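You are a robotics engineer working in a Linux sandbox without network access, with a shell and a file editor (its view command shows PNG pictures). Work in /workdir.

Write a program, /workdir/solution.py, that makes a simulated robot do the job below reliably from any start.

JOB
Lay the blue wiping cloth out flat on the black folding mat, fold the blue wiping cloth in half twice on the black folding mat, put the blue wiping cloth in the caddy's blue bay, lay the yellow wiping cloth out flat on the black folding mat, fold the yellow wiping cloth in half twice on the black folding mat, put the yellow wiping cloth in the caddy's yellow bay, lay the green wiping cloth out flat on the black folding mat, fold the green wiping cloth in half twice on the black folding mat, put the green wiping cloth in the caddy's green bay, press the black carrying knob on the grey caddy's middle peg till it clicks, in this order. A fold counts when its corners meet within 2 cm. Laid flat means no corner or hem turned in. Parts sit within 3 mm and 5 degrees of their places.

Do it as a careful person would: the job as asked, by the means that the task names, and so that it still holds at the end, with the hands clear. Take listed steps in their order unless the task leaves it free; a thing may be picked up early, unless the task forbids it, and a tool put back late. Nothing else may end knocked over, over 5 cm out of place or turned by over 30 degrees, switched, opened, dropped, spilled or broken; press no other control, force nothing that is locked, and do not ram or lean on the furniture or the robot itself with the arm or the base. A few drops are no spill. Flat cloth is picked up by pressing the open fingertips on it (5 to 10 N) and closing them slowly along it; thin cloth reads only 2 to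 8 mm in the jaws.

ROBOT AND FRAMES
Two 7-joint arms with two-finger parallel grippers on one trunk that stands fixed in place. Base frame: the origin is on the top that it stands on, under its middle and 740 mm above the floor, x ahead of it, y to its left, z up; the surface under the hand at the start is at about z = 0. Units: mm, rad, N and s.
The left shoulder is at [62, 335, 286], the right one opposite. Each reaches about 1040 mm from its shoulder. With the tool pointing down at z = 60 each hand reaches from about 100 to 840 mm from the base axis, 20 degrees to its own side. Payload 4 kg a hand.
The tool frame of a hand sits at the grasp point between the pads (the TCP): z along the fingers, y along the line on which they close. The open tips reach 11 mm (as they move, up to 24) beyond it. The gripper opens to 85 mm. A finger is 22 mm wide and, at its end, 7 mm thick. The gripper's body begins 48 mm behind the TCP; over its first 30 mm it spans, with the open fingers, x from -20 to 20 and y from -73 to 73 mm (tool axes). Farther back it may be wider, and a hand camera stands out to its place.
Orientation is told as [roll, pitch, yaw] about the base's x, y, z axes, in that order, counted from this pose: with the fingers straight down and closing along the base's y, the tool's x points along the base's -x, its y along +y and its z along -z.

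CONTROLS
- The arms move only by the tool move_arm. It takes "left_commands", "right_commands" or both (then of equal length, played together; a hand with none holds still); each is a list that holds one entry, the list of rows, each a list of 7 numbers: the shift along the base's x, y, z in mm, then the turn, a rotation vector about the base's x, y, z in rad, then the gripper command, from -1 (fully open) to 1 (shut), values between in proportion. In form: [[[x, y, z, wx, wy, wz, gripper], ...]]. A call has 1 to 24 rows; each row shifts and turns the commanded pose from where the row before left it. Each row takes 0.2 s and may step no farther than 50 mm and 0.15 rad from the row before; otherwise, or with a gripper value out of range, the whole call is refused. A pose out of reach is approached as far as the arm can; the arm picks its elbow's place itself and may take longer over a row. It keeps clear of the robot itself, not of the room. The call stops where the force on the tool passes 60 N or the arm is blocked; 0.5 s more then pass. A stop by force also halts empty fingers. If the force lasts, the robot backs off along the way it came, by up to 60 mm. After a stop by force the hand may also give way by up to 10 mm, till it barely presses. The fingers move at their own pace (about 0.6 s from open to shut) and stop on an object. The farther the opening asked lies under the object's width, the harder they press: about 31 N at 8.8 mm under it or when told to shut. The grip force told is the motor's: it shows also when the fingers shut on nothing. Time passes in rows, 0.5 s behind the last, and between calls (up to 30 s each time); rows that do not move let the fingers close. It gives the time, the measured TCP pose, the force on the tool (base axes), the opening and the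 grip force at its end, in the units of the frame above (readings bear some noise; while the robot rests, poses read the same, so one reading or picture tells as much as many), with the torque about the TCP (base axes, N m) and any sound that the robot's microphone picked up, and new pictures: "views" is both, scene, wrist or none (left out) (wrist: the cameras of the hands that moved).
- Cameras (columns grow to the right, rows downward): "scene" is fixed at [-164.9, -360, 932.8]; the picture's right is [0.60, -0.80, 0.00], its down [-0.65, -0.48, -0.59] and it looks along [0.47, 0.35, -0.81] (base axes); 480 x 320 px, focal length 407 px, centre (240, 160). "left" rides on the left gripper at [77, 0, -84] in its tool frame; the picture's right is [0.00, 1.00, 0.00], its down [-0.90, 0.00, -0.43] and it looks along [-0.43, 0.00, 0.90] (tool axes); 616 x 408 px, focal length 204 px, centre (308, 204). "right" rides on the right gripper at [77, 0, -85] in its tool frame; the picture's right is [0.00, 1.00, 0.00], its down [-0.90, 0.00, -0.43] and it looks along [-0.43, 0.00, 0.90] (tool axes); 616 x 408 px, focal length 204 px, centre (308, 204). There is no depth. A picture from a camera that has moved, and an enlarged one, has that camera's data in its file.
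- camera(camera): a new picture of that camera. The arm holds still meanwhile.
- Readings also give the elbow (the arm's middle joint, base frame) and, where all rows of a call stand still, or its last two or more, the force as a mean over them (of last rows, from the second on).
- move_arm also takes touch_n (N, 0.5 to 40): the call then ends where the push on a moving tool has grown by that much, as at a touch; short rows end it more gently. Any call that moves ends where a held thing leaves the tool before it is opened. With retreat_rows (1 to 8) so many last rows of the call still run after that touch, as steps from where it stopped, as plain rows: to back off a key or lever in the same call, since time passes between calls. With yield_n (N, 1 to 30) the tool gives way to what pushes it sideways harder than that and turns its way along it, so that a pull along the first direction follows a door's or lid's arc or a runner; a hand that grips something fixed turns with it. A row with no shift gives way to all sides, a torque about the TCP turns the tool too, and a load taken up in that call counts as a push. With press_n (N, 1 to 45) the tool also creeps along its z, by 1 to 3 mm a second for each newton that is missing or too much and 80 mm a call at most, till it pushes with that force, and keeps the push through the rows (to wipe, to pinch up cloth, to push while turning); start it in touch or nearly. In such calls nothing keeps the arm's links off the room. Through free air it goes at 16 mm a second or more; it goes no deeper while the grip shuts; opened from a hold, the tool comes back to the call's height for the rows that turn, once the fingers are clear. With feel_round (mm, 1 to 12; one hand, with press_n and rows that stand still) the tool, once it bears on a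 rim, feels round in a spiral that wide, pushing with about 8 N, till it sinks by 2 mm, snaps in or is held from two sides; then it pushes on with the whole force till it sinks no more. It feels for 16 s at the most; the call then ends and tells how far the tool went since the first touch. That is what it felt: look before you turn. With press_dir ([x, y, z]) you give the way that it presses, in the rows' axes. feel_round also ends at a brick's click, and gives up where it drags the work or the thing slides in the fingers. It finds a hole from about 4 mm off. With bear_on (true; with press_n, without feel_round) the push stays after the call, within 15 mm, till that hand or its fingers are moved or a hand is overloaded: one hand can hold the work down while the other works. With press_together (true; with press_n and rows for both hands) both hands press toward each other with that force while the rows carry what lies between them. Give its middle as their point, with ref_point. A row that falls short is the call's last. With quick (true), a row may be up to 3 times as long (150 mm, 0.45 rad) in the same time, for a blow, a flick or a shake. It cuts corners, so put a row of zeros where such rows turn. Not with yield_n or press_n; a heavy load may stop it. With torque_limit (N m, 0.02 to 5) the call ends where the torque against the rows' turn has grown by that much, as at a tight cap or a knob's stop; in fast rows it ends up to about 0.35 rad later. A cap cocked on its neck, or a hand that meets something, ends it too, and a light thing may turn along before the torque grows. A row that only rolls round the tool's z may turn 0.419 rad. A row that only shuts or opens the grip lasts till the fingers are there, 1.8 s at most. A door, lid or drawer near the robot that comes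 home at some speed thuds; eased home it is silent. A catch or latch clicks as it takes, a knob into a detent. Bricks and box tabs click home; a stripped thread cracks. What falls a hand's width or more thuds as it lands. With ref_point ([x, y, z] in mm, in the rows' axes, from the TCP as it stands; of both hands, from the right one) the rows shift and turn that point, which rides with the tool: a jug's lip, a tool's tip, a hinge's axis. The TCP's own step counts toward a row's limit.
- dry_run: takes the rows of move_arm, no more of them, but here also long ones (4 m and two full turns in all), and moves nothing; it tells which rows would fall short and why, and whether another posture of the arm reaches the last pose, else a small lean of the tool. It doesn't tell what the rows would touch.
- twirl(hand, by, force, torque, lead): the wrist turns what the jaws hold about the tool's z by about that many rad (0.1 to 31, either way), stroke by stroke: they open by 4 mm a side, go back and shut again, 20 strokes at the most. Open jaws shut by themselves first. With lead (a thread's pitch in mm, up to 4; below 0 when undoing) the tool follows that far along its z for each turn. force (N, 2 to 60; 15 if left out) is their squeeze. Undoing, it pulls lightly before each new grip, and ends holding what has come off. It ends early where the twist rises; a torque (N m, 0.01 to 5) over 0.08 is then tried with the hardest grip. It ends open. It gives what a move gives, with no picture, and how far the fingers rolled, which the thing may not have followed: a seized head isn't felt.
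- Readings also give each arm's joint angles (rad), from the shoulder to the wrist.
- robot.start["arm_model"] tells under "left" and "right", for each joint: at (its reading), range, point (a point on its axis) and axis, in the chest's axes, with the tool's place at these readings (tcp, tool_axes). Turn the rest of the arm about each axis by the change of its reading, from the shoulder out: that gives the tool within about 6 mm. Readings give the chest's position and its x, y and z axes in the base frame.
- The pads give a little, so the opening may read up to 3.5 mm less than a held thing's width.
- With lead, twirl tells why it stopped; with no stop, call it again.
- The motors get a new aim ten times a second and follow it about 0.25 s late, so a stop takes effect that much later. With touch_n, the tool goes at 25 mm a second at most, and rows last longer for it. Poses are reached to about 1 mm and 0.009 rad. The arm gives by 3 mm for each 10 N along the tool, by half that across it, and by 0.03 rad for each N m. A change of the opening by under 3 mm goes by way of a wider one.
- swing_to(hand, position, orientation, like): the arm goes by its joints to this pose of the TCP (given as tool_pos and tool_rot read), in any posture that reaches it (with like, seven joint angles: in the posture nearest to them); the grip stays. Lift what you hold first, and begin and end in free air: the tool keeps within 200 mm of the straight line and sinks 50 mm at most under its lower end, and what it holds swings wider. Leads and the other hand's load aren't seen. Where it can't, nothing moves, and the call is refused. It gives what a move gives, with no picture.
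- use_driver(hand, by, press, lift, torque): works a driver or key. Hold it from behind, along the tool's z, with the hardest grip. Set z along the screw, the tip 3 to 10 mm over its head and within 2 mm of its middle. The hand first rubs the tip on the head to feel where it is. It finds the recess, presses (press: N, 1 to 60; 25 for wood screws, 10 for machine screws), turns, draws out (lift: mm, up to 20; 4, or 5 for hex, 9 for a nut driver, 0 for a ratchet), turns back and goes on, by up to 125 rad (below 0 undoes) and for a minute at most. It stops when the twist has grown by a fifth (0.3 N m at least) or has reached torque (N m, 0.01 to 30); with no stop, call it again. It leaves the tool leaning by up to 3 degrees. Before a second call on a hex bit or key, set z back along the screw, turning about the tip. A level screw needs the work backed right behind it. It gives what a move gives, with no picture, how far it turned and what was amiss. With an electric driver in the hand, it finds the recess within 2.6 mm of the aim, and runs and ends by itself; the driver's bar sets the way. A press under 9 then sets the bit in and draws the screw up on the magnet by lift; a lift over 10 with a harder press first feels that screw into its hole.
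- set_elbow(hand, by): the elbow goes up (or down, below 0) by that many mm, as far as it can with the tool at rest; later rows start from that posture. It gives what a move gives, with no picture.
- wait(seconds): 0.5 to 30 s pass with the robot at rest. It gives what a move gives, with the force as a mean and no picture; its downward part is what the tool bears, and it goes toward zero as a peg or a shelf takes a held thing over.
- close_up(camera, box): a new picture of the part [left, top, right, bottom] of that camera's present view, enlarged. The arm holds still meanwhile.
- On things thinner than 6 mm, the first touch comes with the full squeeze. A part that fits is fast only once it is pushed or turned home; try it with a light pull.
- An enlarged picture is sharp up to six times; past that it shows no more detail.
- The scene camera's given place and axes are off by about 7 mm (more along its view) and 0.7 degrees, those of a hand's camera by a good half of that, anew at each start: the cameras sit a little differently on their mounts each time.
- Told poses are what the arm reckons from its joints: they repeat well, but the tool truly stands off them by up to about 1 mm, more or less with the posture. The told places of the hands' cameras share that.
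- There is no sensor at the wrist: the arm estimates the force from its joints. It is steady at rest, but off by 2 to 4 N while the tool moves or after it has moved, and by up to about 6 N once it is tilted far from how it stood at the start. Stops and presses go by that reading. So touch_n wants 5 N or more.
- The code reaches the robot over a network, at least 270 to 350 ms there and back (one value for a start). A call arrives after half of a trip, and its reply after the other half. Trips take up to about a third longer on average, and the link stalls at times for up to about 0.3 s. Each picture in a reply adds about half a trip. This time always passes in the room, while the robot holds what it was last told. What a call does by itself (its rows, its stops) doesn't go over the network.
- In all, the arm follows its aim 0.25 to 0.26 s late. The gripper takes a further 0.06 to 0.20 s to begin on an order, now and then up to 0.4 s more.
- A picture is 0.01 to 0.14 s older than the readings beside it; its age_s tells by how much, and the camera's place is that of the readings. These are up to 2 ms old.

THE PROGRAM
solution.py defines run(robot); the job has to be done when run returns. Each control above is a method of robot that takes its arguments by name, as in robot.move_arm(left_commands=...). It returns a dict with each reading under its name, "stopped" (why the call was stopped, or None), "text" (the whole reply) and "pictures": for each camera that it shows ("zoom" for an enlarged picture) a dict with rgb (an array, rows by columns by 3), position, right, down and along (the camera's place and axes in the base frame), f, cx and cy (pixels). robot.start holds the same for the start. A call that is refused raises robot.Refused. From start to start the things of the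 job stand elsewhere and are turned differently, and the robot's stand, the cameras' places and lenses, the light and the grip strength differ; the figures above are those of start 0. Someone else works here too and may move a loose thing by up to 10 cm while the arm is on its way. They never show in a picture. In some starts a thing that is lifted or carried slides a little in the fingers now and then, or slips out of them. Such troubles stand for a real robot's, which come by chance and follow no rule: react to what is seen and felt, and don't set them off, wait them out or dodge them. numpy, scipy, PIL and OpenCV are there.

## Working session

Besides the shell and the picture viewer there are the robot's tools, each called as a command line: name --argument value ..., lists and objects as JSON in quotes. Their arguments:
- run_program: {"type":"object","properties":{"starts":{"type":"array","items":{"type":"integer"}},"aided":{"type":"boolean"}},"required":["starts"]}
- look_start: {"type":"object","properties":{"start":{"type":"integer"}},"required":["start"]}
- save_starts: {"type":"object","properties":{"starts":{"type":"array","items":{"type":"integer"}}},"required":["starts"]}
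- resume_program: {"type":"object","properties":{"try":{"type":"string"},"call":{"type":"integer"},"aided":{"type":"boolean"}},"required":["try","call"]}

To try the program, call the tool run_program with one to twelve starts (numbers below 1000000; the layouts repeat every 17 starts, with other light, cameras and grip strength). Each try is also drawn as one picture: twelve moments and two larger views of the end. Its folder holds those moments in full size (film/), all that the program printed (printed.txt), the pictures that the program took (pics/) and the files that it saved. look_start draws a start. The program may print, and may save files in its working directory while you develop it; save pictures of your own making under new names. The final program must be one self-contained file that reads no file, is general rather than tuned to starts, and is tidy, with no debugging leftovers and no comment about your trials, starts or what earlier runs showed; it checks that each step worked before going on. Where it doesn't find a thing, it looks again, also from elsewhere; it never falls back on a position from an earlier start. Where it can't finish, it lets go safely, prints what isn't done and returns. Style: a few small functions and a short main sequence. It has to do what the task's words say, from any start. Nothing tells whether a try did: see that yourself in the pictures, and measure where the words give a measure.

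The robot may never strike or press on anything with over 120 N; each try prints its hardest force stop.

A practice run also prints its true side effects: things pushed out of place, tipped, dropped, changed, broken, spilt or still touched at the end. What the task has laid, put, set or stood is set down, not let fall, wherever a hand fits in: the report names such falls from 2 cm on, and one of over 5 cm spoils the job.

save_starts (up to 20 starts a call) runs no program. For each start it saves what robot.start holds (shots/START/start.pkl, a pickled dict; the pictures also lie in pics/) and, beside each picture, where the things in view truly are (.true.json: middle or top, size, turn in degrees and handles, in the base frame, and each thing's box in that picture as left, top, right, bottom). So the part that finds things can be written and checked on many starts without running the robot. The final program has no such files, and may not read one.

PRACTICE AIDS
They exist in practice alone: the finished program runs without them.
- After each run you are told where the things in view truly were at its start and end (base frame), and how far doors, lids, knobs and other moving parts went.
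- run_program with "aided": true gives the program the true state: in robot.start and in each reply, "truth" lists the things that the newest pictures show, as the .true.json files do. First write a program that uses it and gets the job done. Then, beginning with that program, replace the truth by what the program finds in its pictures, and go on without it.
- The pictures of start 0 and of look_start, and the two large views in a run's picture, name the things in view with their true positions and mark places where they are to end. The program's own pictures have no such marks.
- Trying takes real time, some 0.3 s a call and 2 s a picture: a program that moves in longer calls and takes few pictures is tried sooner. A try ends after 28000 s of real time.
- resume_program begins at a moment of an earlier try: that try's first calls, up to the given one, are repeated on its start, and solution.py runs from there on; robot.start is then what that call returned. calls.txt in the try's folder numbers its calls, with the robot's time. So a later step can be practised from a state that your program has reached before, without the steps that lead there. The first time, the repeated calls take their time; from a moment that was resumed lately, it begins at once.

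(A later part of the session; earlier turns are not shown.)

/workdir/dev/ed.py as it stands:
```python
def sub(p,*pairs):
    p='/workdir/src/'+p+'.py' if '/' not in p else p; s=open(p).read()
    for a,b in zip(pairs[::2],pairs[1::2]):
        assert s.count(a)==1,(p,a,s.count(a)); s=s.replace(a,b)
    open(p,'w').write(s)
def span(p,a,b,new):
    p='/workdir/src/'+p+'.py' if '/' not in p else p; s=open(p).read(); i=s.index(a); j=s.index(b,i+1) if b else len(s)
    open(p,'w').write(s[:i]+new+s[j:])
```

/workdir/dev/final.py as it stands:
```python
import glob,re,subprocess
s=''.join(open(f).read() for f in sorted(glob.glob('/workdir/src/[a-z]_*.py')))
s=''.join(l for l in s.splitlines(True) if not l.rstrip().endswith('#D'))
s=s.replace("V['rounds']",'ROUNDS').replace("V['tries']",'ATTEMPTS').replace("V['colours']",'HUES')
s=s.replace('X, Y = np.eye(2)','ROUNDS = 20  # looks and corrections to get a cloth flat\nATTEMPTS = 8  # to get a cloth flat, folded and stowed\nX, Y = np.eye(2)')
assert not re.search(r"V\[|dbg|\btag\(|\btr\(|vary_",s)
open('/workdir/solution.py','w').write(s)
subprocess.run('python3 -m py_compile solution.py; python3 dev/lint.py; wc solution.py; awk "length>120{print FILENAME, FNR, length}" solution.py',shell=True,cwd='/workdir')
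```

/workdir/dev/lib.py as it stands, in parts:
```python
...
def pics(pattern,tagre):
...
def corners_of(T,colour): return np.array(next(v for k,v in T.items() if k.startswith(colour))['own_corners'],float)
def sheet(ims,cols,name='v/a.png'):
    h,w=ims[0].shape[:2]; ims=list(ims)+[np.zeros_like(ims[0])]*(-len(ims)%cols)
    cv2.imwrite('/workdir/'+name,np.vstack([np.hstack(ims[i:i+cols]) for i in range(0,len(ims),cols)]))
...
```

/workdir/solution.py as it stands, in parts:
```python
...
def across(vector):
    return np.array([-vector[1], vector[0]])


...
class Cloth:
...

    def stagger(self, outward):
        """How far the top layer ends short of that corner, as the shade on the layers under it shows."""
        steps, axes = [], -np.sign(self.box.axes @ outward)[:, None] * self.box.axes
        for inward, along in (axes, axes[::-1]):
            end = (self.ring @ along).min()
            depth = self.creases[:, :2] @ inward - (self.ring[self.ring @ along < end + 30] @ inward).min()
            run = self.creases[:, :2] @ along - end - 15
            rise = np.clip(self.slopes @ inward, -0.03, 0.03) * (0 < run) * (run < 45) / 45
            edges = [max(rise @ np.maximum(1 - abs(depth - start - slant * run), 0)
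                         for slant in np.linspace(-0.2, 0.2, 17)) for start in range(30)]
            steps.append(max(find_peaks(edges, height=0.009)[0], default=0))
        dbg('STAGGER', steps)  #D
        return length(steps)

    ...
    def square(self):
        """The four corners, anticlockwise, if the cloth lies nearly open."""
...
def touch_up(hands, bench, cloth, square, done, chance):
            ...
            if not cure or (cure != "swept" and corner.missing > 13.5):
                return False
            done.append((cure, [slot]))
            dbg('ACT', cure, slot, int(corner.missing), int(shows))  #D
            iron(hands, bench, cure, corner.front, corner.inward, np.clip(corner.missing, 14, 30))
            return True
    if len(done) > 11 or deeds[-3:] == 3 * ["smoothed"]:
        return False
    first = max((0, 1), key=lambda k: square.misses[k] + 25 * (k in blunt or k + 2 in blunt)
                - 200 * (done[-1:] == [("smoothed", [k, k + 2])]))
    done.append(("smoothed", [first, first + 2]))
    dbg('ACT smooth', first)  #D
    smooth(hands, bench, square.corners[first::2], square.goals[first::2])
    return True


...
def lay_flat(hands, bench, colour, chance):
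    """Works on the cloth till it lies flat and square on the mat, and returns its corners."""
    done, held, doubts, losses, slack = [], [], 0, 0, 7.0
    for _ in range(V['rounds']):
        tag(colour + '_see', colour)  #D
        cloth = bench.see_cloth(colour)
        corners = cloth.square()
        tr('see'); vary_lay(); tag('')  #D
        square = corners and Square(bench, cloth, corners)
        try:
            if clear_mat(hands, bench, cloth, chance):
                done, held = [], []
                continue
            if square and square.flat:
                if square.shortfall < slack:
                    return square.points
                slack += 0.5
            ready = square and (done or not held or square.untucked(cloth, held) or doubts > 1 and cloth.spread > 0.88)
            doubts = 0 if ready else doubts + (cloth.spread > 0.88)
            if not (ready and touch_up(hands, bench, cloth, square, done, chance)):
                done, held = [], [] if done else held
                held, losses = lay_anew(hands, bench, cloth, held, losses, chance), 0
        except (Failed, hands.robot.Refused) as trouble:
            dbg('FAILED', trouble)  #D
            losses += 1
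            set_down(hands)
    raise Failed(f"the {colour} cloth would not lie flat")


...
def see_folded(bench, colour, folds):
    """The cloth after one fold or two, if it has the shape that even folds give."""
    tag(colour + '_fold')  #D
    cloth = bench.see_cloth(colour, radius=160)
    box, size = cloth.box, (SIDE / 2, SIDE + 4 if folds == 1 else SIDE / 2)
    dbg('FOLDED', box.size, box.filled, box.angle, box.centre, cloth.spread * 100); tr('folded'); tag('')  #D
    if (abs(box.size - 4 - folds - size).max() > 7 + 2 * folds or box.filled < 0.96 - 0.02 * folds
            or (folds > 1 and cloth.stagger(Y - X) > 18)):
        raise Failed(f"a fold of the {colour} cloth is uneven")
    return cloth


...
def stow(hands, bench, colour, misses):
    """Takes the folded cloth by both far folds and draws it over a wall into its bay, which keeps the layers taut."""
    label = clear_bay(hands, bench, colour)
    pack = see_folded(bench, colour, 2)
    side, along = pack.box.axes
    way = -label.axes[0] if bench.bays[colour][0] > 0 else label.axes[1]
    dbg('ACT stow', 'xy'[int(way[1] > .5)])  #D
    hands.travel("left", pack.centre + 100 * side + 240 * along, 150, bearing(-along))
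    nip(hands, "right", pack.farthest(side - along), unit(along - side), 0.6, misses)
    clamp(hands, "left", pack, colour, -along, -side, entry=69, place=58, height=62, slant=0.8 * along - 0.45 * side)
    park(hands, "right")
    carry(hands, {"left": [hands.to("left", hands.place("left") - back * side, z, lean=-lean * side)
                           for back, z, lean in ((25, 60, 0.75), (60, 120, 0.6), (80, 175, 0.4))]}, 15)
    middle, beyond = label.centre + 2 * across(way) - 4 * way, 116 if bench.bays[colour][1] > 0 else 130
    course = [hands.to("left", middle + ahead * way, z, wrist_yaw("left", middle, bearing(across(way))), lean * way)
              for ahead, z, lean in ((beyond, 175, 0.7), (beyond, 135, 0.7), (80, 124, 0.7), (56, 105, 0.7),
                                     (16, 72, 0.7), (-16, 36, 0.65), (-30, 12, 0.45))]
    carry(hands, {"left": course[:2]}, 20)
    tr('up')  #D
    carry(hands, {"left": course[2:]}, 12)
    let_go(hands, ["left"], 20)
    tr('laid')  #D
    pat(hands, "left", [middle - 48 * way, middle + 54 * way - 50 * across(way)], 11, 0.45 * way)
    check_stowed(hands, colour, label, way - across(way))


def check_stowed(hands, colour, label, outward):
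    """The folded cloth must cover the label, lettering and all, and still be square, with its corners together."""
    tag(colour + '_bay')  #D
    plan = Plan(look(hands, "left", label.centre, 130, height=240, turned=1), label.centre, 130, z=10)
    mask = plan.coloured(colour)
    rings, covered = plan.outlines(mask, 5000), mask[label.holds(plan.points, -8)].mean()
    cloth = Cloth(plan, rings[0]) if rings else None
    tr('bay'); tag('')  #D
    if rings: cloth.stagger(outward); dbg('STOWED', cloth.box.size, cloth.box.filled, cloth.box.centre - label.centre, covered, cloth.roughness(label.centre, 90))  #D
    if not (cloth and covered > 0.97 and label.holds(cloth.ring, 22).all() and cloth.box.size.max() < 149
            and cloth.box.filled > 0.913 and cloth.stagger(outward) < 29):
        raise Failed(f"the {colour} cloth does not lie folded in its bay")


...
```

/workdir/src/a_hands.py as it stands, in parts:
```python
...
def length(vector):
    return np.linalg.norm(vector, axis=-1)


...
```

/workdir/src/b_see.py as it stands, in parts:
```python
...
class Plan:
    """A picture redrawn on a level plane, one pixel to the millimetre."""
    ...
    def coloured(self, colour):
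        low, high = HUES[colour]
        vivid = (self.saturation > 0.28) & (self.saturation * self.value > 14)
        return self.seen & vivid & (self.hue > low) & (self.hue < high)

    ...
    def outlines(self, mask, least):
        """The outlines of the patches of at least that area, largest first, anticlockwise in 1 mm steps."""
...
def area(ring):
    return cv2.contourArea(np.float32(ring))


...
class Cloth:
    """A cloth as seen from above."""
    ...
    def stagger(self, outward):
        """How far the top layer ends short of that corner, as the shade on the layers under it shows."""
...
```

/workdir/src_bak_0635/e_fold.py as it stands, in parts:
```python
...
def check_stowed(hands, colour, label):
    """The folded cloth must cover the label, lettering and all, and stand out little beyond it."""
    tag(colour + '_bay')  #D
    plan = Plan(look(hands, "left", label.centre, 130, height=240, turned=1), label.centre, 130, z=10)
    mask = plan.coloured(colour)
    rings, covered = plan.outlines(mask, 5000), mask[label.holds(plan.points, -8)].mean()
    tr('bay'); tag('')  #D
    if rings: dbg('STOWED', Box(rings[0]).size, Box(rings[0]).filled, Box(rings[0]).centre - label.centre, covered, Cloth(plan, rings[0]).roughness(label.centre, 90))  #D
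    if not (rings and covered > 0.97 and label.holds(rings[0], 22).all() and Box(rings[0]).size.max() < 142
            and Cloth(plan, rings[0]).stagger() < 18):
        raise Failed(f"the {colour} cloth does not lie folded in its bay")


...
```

View /workdir/v/a.png

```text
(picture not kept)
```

```bash
cd /workdir; grep "ACT\|SQUARE\|FLAT\|FAILED\|EXC\|TEXT" runs/110_start84/log.txt | cut -c1-160
```

```text
   SQUARE 3 [234,247,242,245] [338,346] [10,8,13,14] 0.98 0.10 dent 3.49 [[123,1,8,11],[84,2,2,1],[93,1,3,2],[81,1,-2,6]]
   ACT smooth 0
   SQUARE 3 [245,245,244,247] [345,349] [0.56,1.58,2.33,4.34] 1.00 0.06 dent 2.00 [[126,0,10,16],[90,1,1,1],[97,1,3,2],[80,1,-4,5]]
   ACT scooped 0 10 0
   SQUARE 3 [241,244,244,245] [341,349] [5,7,12,13] 0.99 0.10 dent 2.00 [[124,1,12,15],[86,2,1,2],[98,1,2,1],[78,2,-2,5]]
   ACT smooth 0
   SQUARE 3 [244,246,245,248] [344,351] [0.75,1.61,2.5,4.39] 1.00 0.06 dent 2.48 [[122,1,12,17],[85,2,1,1],[96,1,3,2],[78,2,-2,5]]
   ACT swept 0 11 0
   SQUARE 3 [241,245,247,246] [343,349] [3.14,2.77,2.06,3.3] 0.99 0.08 dent 2.50 [[127,1,11,16],[86,2,2,1],[93,2,2,1],[81,1,-2,4]]
   ACT smooth 0
   SQUARE 3 [246,245,245,248] [345,350] [1.06,1.24,1.19,3.52] 1.00 0.06 dent 2.48 [[126,1,12,17],[88,2,1,1],[95,2,3,1],[75,2,-3,5]]
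   ACT rubbed 0 12 0
   SQUARE 4 [240,239,244,245] [337,348] [4,13,14,13] 0.99 0.08 dent 2.96 [[107,2,4,5],[90,2,2,1],[97,1,2,2],[81,2,-2,4]]
   FLAT
```

```bash
cd /workdir && for x in "88 363" "88 406" "90 160" "93 0"; do set -- $x; L=runs/105_start$1/log.txt; n=$2; [ $n = 0 ] && n=$(grep -m1 "close blue_fold" $L | sed 's/#\([0-9]*\).*/\1/'); grep -B15 "^#$n " $L | grep -v "swing\|_fold\|ACT" | grep "SQUARE\|l=.*r=" | sed 's/ e\[[-0-9,]*\]//g' | cut -c1-170; echo; done; cat > dev/t51.py <<'E'
exec(open('dev/lib.py').read())
ims=[]; last=None
for d,n,t,p,T,r in pics('105','_fold|_see'):
    if (d[-2:],n) in(('88',363),('88',406),('90',160)):
        for q in (last,p): ims.append(cv2.resize(np.uint8(np.clip(Plan(q,np.array([360.,-85]),175).rgb*1.4,0,255))[:,:,::-1],(220,220),interpolation=cv2.INTER_AREA))
    last=p
sheet(ims,6)
E
python3 dev/t51.py
```

```text
   SQUARE 4 [247,245,244,243] [352,341] [2,2,9,11] 1.01 0.10 dent 2.21 [[78,2,-0,2],[95,2,4,3],[85,2,8,6],[100,2,2,0]]
#355 [1792] t=959.9 move_  l=[361,15,28] y-1.6 F[0,0,0] o=44.4/0.1 r=[351,-188,26] y-1.6 F[0,0,-1] o=44.0/0.1
#356 [1799] t=962.9 move_  l=[360,12,27] y-1.6 F[-1,-1,7] o=2.0/23.7 r=[351,-187,27] y-1.6 F[-2,1,7] o=4.0/3.2
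#357 [1808] t=966.5 move_  l=[361,16,146] y-1.6 F[0,-1,-1] o=2.0/23.6 r=[351,-190,147] y-1.6 F[0,1,0] o=2.0/23.9
#358 [1814] t=968.9 move_  l=[184,24,144] y-1.6 F[0,0,0] o=2.0/24.0 r=[176,-179,145] y-1.6 F[0,2,-1] o=2.0/23.9
#359 [1825] t=972.9 move_  l=[399,15,33] y-1.6 F[-1,0,0] o=2.0/23.8 r=[390,-189,34] y-1.6 F[-1,0,1] o=2.0/23.9
#360 [1829] t=975.7 move_  l=[400,13,135] y-1.6 F[0,0,0] o=43.6/0.1 r=[390,-189,134] y-1.6 F[1,1,-1] o=44.0/0.1

   SQUARE 4 [250,246,243,249] [356,343] [2,1,17,14] 1.03 0.09 dent 1.94 [[81,2,-0,3],[96,1,3,3],[96,2,4,3],[96,2,2,1]]
#398 [1947] t=1081.9 move_  l=[359,13,28] y-1.6 F[0,-1,2] o=43.6/0.2 r=[346,-190,28] y-1.6 F[0,2,0] o=44.4/0.0
#399 [1954] t=1085.0 move_  l=[359,11,27] y-1.6 F[-1,-3,8] o=2.4/13.0 r=[347,-190,27] y-1.6 F[-2,1,6] o=2.0/8.5
#400 [1963] t=1087.8 move_  l=[358,15,146] y-1.6 F[-2,-3,0] o=2.0/12.1 r=[347,-191,147] y-1.6 F[0,2,-2] o=2.0/8.9
#401 [1970] t=1091.0 move_  l=[187,26,143] y-1.6 F[0,-1,0] o=2.0/12.6 r=[175,-179,144] y-1.6 F[0,1,0] o=2.0/8.7
#402 [1979] t=1094.9 move_  l=[402,13,34] y-1.6 F[0,-1,0] o=2.0/12.0 r=[390,-191,34] y-1.6 F[0,1,0] o=2.4/8.6
#403 [1984] t=1097.5 move_  l=[401,14,134] y-1.6 F[-2,-2,0] o=44.0/0.0 r=[388,-192,134] y-1.6 F[0,2,-1] o=44.4/0.0

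   SQUARE 4 [247,243,247,250] [348,349] [2,4,6,10] 1.03 0.07 dent 1.97 [[79,1,2,3],[100,1,6,5],[89,2,5,3],[92,2,0,2]]
#152 [500] t=409.2 move_  l=[363,16,28] y-1.6 F[0,-2,0] o=44.8/0.0 r=[366,-188,28] y-1.6 F[0,0,0] o=44.0/0.0
#153 [506] t=412.2 move_  l=[364,13,28] y-1.6 F[0,-3,5] o=2.0/16.7 r=[367,-187,28] y-1.6 F[-1,-2,6] o=2.0/18.4
#154 [514] t=415.1 move_  l=[364,16,146] y-1.6 F[2,-3,-2] o=2.0/16.8 r=[366,-189,146] y-1.6 F[0,1,0] o=2.0/18.6
#155 [521] t=417.8 move_  l=[179,12,144] y-1.6 F[2,-5,0] o=2.0/16.5 r=[183,-192,144] y-1.6 F[-1,1,0] o=2.0/18.5
#156 [532] t=421.8 move_  l=[396,14,33] y-1.6 F[0,-2,0] o=2.0/16.6 r=[397,-189,34] y-1.6 F[-1,-1,1] o=2.0/19.0
#157 [538] t=425.2 move_  l=[394,14,134] y-1.6 F[1,-2,0] o=44.0/0.0 r=[397,-190,134] y-1.6 F[0,-1,0] o=44.0/0.1

   SQUARE 4 [249,242,243,245] [347,344] [12,13,3,12] 1.00 0.05 dent 1.83 [[102,2,4,4],[91,1,4,4],[87,2,1,1],[89,3,-0,4]]
#89 [276] t=261.6 move_  l=[369,9,27] y-1.6 F[0,1,2] o=43.5/0.1 r=[362,-193,28] y-1.6 F[0,0,0] o=44.7/0.0
#90 [282] t=264.6 move_  l=[370,6,28] y-1.6 F[-1,0,5] o=2.0/29.0 r=[364,-193,27] y-1.6 F[0,0,7] o=2.0/29.3
#91 [288] t=267.4 move_  l=[370,10,147] y-1.6 F[0,0,0] o=2.0/28.8 r=[362,-194,147] y-1.6 F[-1,3,0] o=2.0/30.2
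#92 [294] t=270.1 move_  l=[184,15,143] y-1.6 F[0,0,0] o=2.0/28.9 r=[178,-188,144] y-1.6 F[0,1,0] o=2.0/29.6
#93 [304] t=274.0 move_  l=[400,8,34] y-1.6 F[0,0,1] o=2.0/28.3 r=[393,-195,34] y-1.6 F[0,1,1] o=2.0/30.4
#94 [309] t=276.7 move_  l=[399,8,134] y-1.6 F[1,0,0] o=44.1/0.1 r=[393,-195,134] y-1.6 F[-1,0,0] o=44.1/0.0
```

View /workdir/v/a.png

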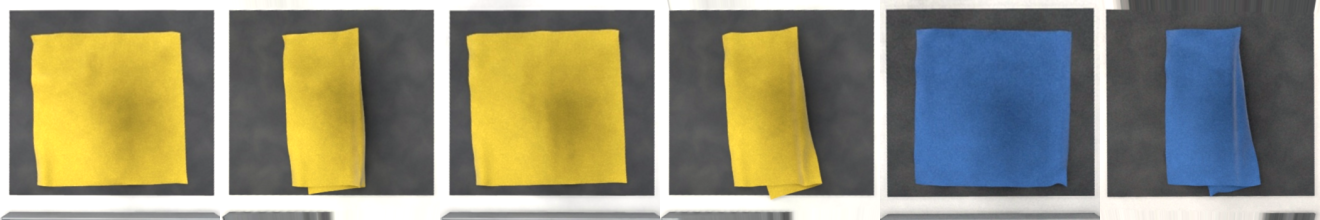

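```bash
cd /workdir && cat > dev/t52.py <<'E'
exec(open('dev/lib.py').read())
import scipy.signal
PK=[]
def find_peaks(e,height):
    i=scipy.signal.find_peaks(e,height=height)[0]; PK.append([(int(k),round(e[k]*1000)) for k in i if k>11]); return (i,)
for pat in('102','103','104','105'):
 for d,n,t,p,T,r in pics(pat,'_bay|_fold'):
    col=t.split('_')[0]; bay='bay' in t
    c0=p['position'][:2]+p['along'][:2]*10; pl=Plan(p,c0,170,z=10 if bay else 4); m=pl.coloured(col)&((pl.points[...,1]<80)!=bay); R=pl.outlines(m,5000)
    if not R or not 12000<area(R[0])<21000: continue
    c=Cloth(pl,R[0]); PK.clear(); s=c.stagger(Y-X if not bay or col=='green' else X+Y)
    sp=-1
    if T: q=corners_of(T,col)[:,:2]; sp=int(length(q[:,None]-q).max())
    if s>(20 if bay else 16) or sp>19: print(d[:3],d[-2:],n,t,'true',sp,'stag',int(s),PK,np.round(c.box.size),round(c.box.filled,2))
E
python3 dev/t52.py | tr -d ','
```

```text
102 51 432 yellow_bay true 15 stag 23 [[(14 21) (16 21) (21 27)] []] [142. 136.] 0.93
102 51 543 green_bay true 45 stag 6 [[] []] [132. 136.] 0.9
102 52 259 yellow_fold true 48 stag 8 [[] []] [132. 138.] 0.89
102 52 379 yellow_fold true 29 stag 6 [[] []] [132. 130.] 0.95
102 52 509 green_bay true 20 stag 15 [[(12 30)] []] [135. 125.] 0.92
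102 53 312 yellow_bay true 8 stag 38 [[(28 9)] [(26 10)]] [123. 131.] 0.93
102 53 450 yellow_bay true 19 stag 30 [[(13 26) (19 30) (26 18)] [(15 27)]] [136. 136.] 0.89
102 54 468 green_bay true 10 stag 27 [[(17 30) (27 11)] []] [135. 128.] 0.88
102 55 207 blue_bay true 24 stag 21 [[] [(21 30)]] [124. 142.] 0.92
102 60 491 green_bay true 14 stag 21 [[] [(20 12)]] [130. 128.] 0.92
102 61 449 blue_bay true 26 stag 27 [[] [(27 9)]] [127. 132.] 0.92
102 65 270 yellow_bay true 16 stag 23 [[(12 28) (21 29)] []] [137. 132.] 0.95
103 52 201 blue_fold true 35 stag 27 [[(27 25)] []] [149. 127.] 0.87
103 55 350 blue_fold true 35 stag 28 [[(27 29)] []] [151. 145.] 0.84
103 63 237 blue_fold true 43 stag 5 [[] []] [146. 132.] 0.82
104 67 277 yellow_bay true 8 stag 22 [[] [(17 12) (21 11)]] [131. 141.] 0.96
104 70 367 yellow_bay true 13 stag 35 [[(16 29) (27 10)] [(18 12) (20 13) (23 13)]] [132. 132.] 0.96
104 70 505 yellow_bay true 21 stag 29 [[(12 30) (22 11)] [(19 19)]] [134. 135.] 0.91
104 71 328 yellow_bay true 7 stag 20 [[] [(16 10) (18 10)]] [128. 133.] 0.95
104 81 216 blue_bay true 11 stag 24 [[] [(15 16) (24 10)]] [126. 138.] 0.96
104 81 482 yellow_bay true 14 stag 25 [[(25 9)] []] [130. 132.] 0.95
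105 82 250 yellow_bay true -1 stag 23 [[(18 13) (23 10)] []] [126. 129.] 0.95
105 87 292 yellow_bay true -1 stag 26 [[(19 10)] [(19 11)]] [129. 130.] 0.95
105 87 483 yellow_bay true -1 stag 24 [[(17 11) (24 14)] []] [125. 133.] 0.97
105 90 315 blue_fold true -1 stag 18 [[(13 11)] [(13 16)]] [131. 130.] 0.94
105 91 120 blue_fold true -1 stag 18 [[] [(15 12)]] [131. 130.] 0.94
```

```bash
cd /workdir && cat > /tmp/e.py <<'E'
exec(open('dev/ed.py').read())
sub('b_see','def stagger(self, outward):','def stagger(self, outward, faintest):','height=0.009','height=faintest')
sub('e_fold','cloth.stagger(Y - X) > 18','cloth.stagger(Y - X, 0.009) > 19','cloth.stagger(outward) < 29','cloth.stagger(outward, 0.016) < 24','if rings: cloth.stagger(outward); dbg','if rings: dbg',
'[middle - 48 * way, middle + 54 * way - 50 * across(way)]','[middle - 46 * way, middle + 59 * way - 50 * across(way)]')
sub('d_cloth','''    first = max((0, 1), key=lambda k: square.misses[k] + 25 * (k in blunt or k + 2 in blunt)
''','''    needy = blunt + (done[-1][1] if done else [])
    first = max((0, 1), key=lambda k: square.misses[k] + 25 * (k in needy or k + 2 in needy)
''','''            if square and square.flat:
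''','''            if square and square.flat and (not done or done[-1][0] == "smoothed"):
''')
E
python3 /tmp/e.py; sed -i 's/ATTEMPTS = 8/ATTEMPTS = 5/' dev/final.py; python3 dev/final.py; cp -r src src_bak_1035; cp solution.py v/final_1035.py; python3 -m pyflakes solution.py 2>/dev/null; grep -n "stagger\|ROUNDS\|ATTEMPTS\|clearings" solution.py | cut -c1-130; sed -n '/^def touch_up/,/^# ---/p' solution.py
```

```text
 1221  7967 63336 solution.py
26:ROUNDS = 20  # looks and corrections to get a cloth flat
27:ATTEMPTS = 5  # to get a cloth flat, folded and stowed
383:    def stagger(self, outward, faintest):
492:        self.hands, self.knob, self.others, self.clearings = hands, None, [], 0
811:            bench.clearings += 1
812:            if bench.clearings > 4:
927:    for _ in range(ROUNDS):
957:            or (folds > 1 and cloth.stagger(Y - X, 0.009) > 19)):
1085:            and cloth.box.filled > 0.913 and cloth.stagger(outward, 0.016) < 24):
1129:    for _ in range(ATTEMPTS):
def touch_up(hands, bench, cloth, square, done, chance):
    """Does the next thing that a nearly open cloth needs, if any is left; done lists what it has had so far."""
    blunt = [slot for slot, corner in enumerate(square.corners) if not corner.sharp]
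    deeds, (depth, dent, inward) = [deed for deed, _ in done], square.dent
    if depth > 5.5 and cloth.spread > 0.96 and deeds[-1:] == ["smoothed"] and "spread" not in deeds:
        done.append(("spread", []))
        iron(hands, bench, "spread", dent, inward)
        return True
    for slot in blunt:
        corner, had = square.corners[slot], [deed for deed, slots in done if slot in slots]
        shows = cloth.shows_flap(corner)
        if had[-1:] == ["smoothed"] or (not had and shows and corner.missing > 12):
            on_top = shows or chance.random() < 0.2
            cures = ["swept", "rubbed", "scooped"] if on_top else ["scooped", "swept", "rubbed"]
            cure = next((cure for cure in cures if cure not in had), None)
            if not cure or (cure != "swept" and corner.missing > 13.5):
                return False
            done.append((cure, [slot]))
            iron(hands, bench, cure, corner.front, corner.inward, np.clip(corner.missing, 14, 30))
            return True
    if len(done) > 11 or deeds[-3:] == 3 * ["smoothed"]:
        return False
    needy = blunt + (done[-1][1] if done else [])
    first = max((0, 1), key=lambda k: square.misses[k] + 25 * (k in needy or k + 2 in needy)
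                - 200 * (done[-1:] == [("smoothed", [k, k + 2])]))
    done.append(("smoothed", [first, first + 2]))
    smooth(hands, bench, square.corners[first::2], square.goals[first::2])
    return True


def lay_anew(hands, bench, cloth, held, losses, chance):
    """Lifts the cloth in the best way there is, lays it on the mat and tells where the hands let go."""
    if losses % 3 == 2:
        hang_beside_mat(hands, bench, cloth, -Y, chance)
        return trail(hands, bench)
    lift = bench.mat.holds(cloth.centre, 10) and choose_lift(bench, cloth, held, chance)
    return lift_and_lay(hands, bench, *lift) if lift else draw_onto_mat(hands, bench, cloth, chance)


def lay_flat(hands, bench, colour, chance):
    """Works on the cloth till it lies flat and square on the mat, and returns its corners."""
    done, held, doubts, losses, slack = [], [], 0, 0, 7.0
    for _ in range(ROUNDS):
        cloth = bench.see_cloth(colour)
        corners = cloth.square()
        square = corners and Square(bench, cloth, corners)
        try:
            if clear_mat(hands, bench, cloth, chance):
                done, held = [], []
                continue
            if square and square.flat and (not done or done[-1][0] == "smoothed"):
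                if square.shortfall < slack:
                    return square.points
                slack += 0.5
            ready = square and (done or not held or square.untucked(cloth, held) or doubts > 1 and cloth.spread > 0.88)
            doubts = 0 if ready else doubts + (cloth.spread > 0.88)
            if not (ready and touch_up(hands, bench, cloth, square, done, chance)):
                done, held = [], [] if done else held
                held, losses = lay_anew(hands, bench, cloth, held, losses, chance), 0
        except (Failed, hands.robot.Refused) as trouble:
            losses += 1
            set_down(hands)
    raise Failed(f"the {colour} cloth would not lie flat")


# ---------------------------------------------------------------- folding and stowing
```

```bash
cd /workdir && wc -l solution.py && python3 -c "import ast;ast.parse(open('solution.py').read());print('ok')" && diff solution.py v/final_1035.py && echo same; python3 -m pyflakes solution.py 2>&1 | head; tail -80 solution.py
```

```text
1221 solution.py
ok
same
python3.13: No module named pyflakes
def over_knob(hands, place, z, gap):
    """The left hand's pose for a knob at that place; it leans so that the elbow keeps off the room's wall."""
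    return hands.to("left", place + 2 * Y, z, QUARTER, 0.27 * Y, gap)


def has_knob(hands):
    return 31 < hands.opening("left") < 39


def pick_knob(hands, bench):
    for _ in range(4):
        knob = bench.see_knob()
        hands.move({"left": [over_knob(hands, knob, z, 56) for z in (100, 62)]})
        if hands.move({"left": [over_knob(hands, knob, 40, 56)]}, step=5, touch_n=10) or hands.aim["left"][2] < 44:
            hands.move({"left": [hands.to("left", gap=0)]}, least=3)
            hands.move({"left": [hands.to("left", z=110)]}, step=25)
            if has_knob(hands):
                return
        let_go(hands, ["left"], 56)
        bench.knob = None
    raise Failed("the knob could not be picked up")


def lower_knob(hands, place, above, lowest):
    """Brings the knob over a place and down till it bears on something."""
    hands.move({"left": [over_knob(hands, place, z, 0) for z in (110, above)]}, step=25)
    hands.move({"left": [hands.to("left", z=lowest)]}, step=3, touch_n=6)


def stand_knob_aside(hands, bench):
    """Stands the held knob in the bay that has no label."""
    bench.knob = bench.caddy - sum(bench.bays.values()) @ bench.axes
    lower_knob(hands, bench.knob, 55, 36)
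    let_go(hands, ["left"], 56)


def clear_bay(hands, bench, colour):
    """Finds a bay, and takes the knob out of it if it stands there."""
    for _ in range(4):
        knob = bench.see_knob()
        if abs(bench.axes @ (knob - bench.caddy) - bench.bays[colour]).max() > 82:
            return bench.see_bay(colour, around(bench.caddy - 20 * Y, 70))
        pick_knob(hands, bench)
        stand_knob_aside(hands, bench)
    raise Failed(f"the knob is in the {colour} bay")


def press_knob_on(hands, bench):
    """Sets the knob on the peg and presses till the click is heard."""
    for _ in range(5):
        pick_knob(hands, bench)
        peg = bench.see_peg()
        hands.clicked = False
        lower_knob(hands, peg, 100, 72)
        for options in ({"press_n": 25, "feel_round": 6}, {"press_n": 40, "feel_round": 10}):
            if has_knob(hands) and not hands.clicked:
                hands.move({"left": [hands.measured("left")]}, least=3, press_dir=[0, 0, -1], **options)
        if hands.clicked:
            return let_go(hands, ["left"], 60)
        hands.move({"left": [hands.to("left", z=110)]}, step=5)
        if has_knob(hands):
            stand_knob_aside(hands, bench)
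    raise Failed("the knob did not click onto the peg")


# ---------------------------------------------------------------- the job

def run(robot):
    hands, chance = Hands(robot), np.random.default_rng(0)
    to_do = [f"folding and stowing the {colour} cloth" for colour in HUES] + ["pressing the knob on"]
    try:
        bench = Bench(hands)
        for colour in HUES:
            put_away(hands, bench, colour, chance)
            to_do.pop(0)
        press_knob_on(hands, bench)
    except (Failed, Stuck, robot.Refused) as trouble:
        print(f"Stopped: {trouble}. Not done: {', '.join(to_do)}.")
        with contextlib.suppress(Failed, Stuck, robot.Refused):
            set_down(hands)
```

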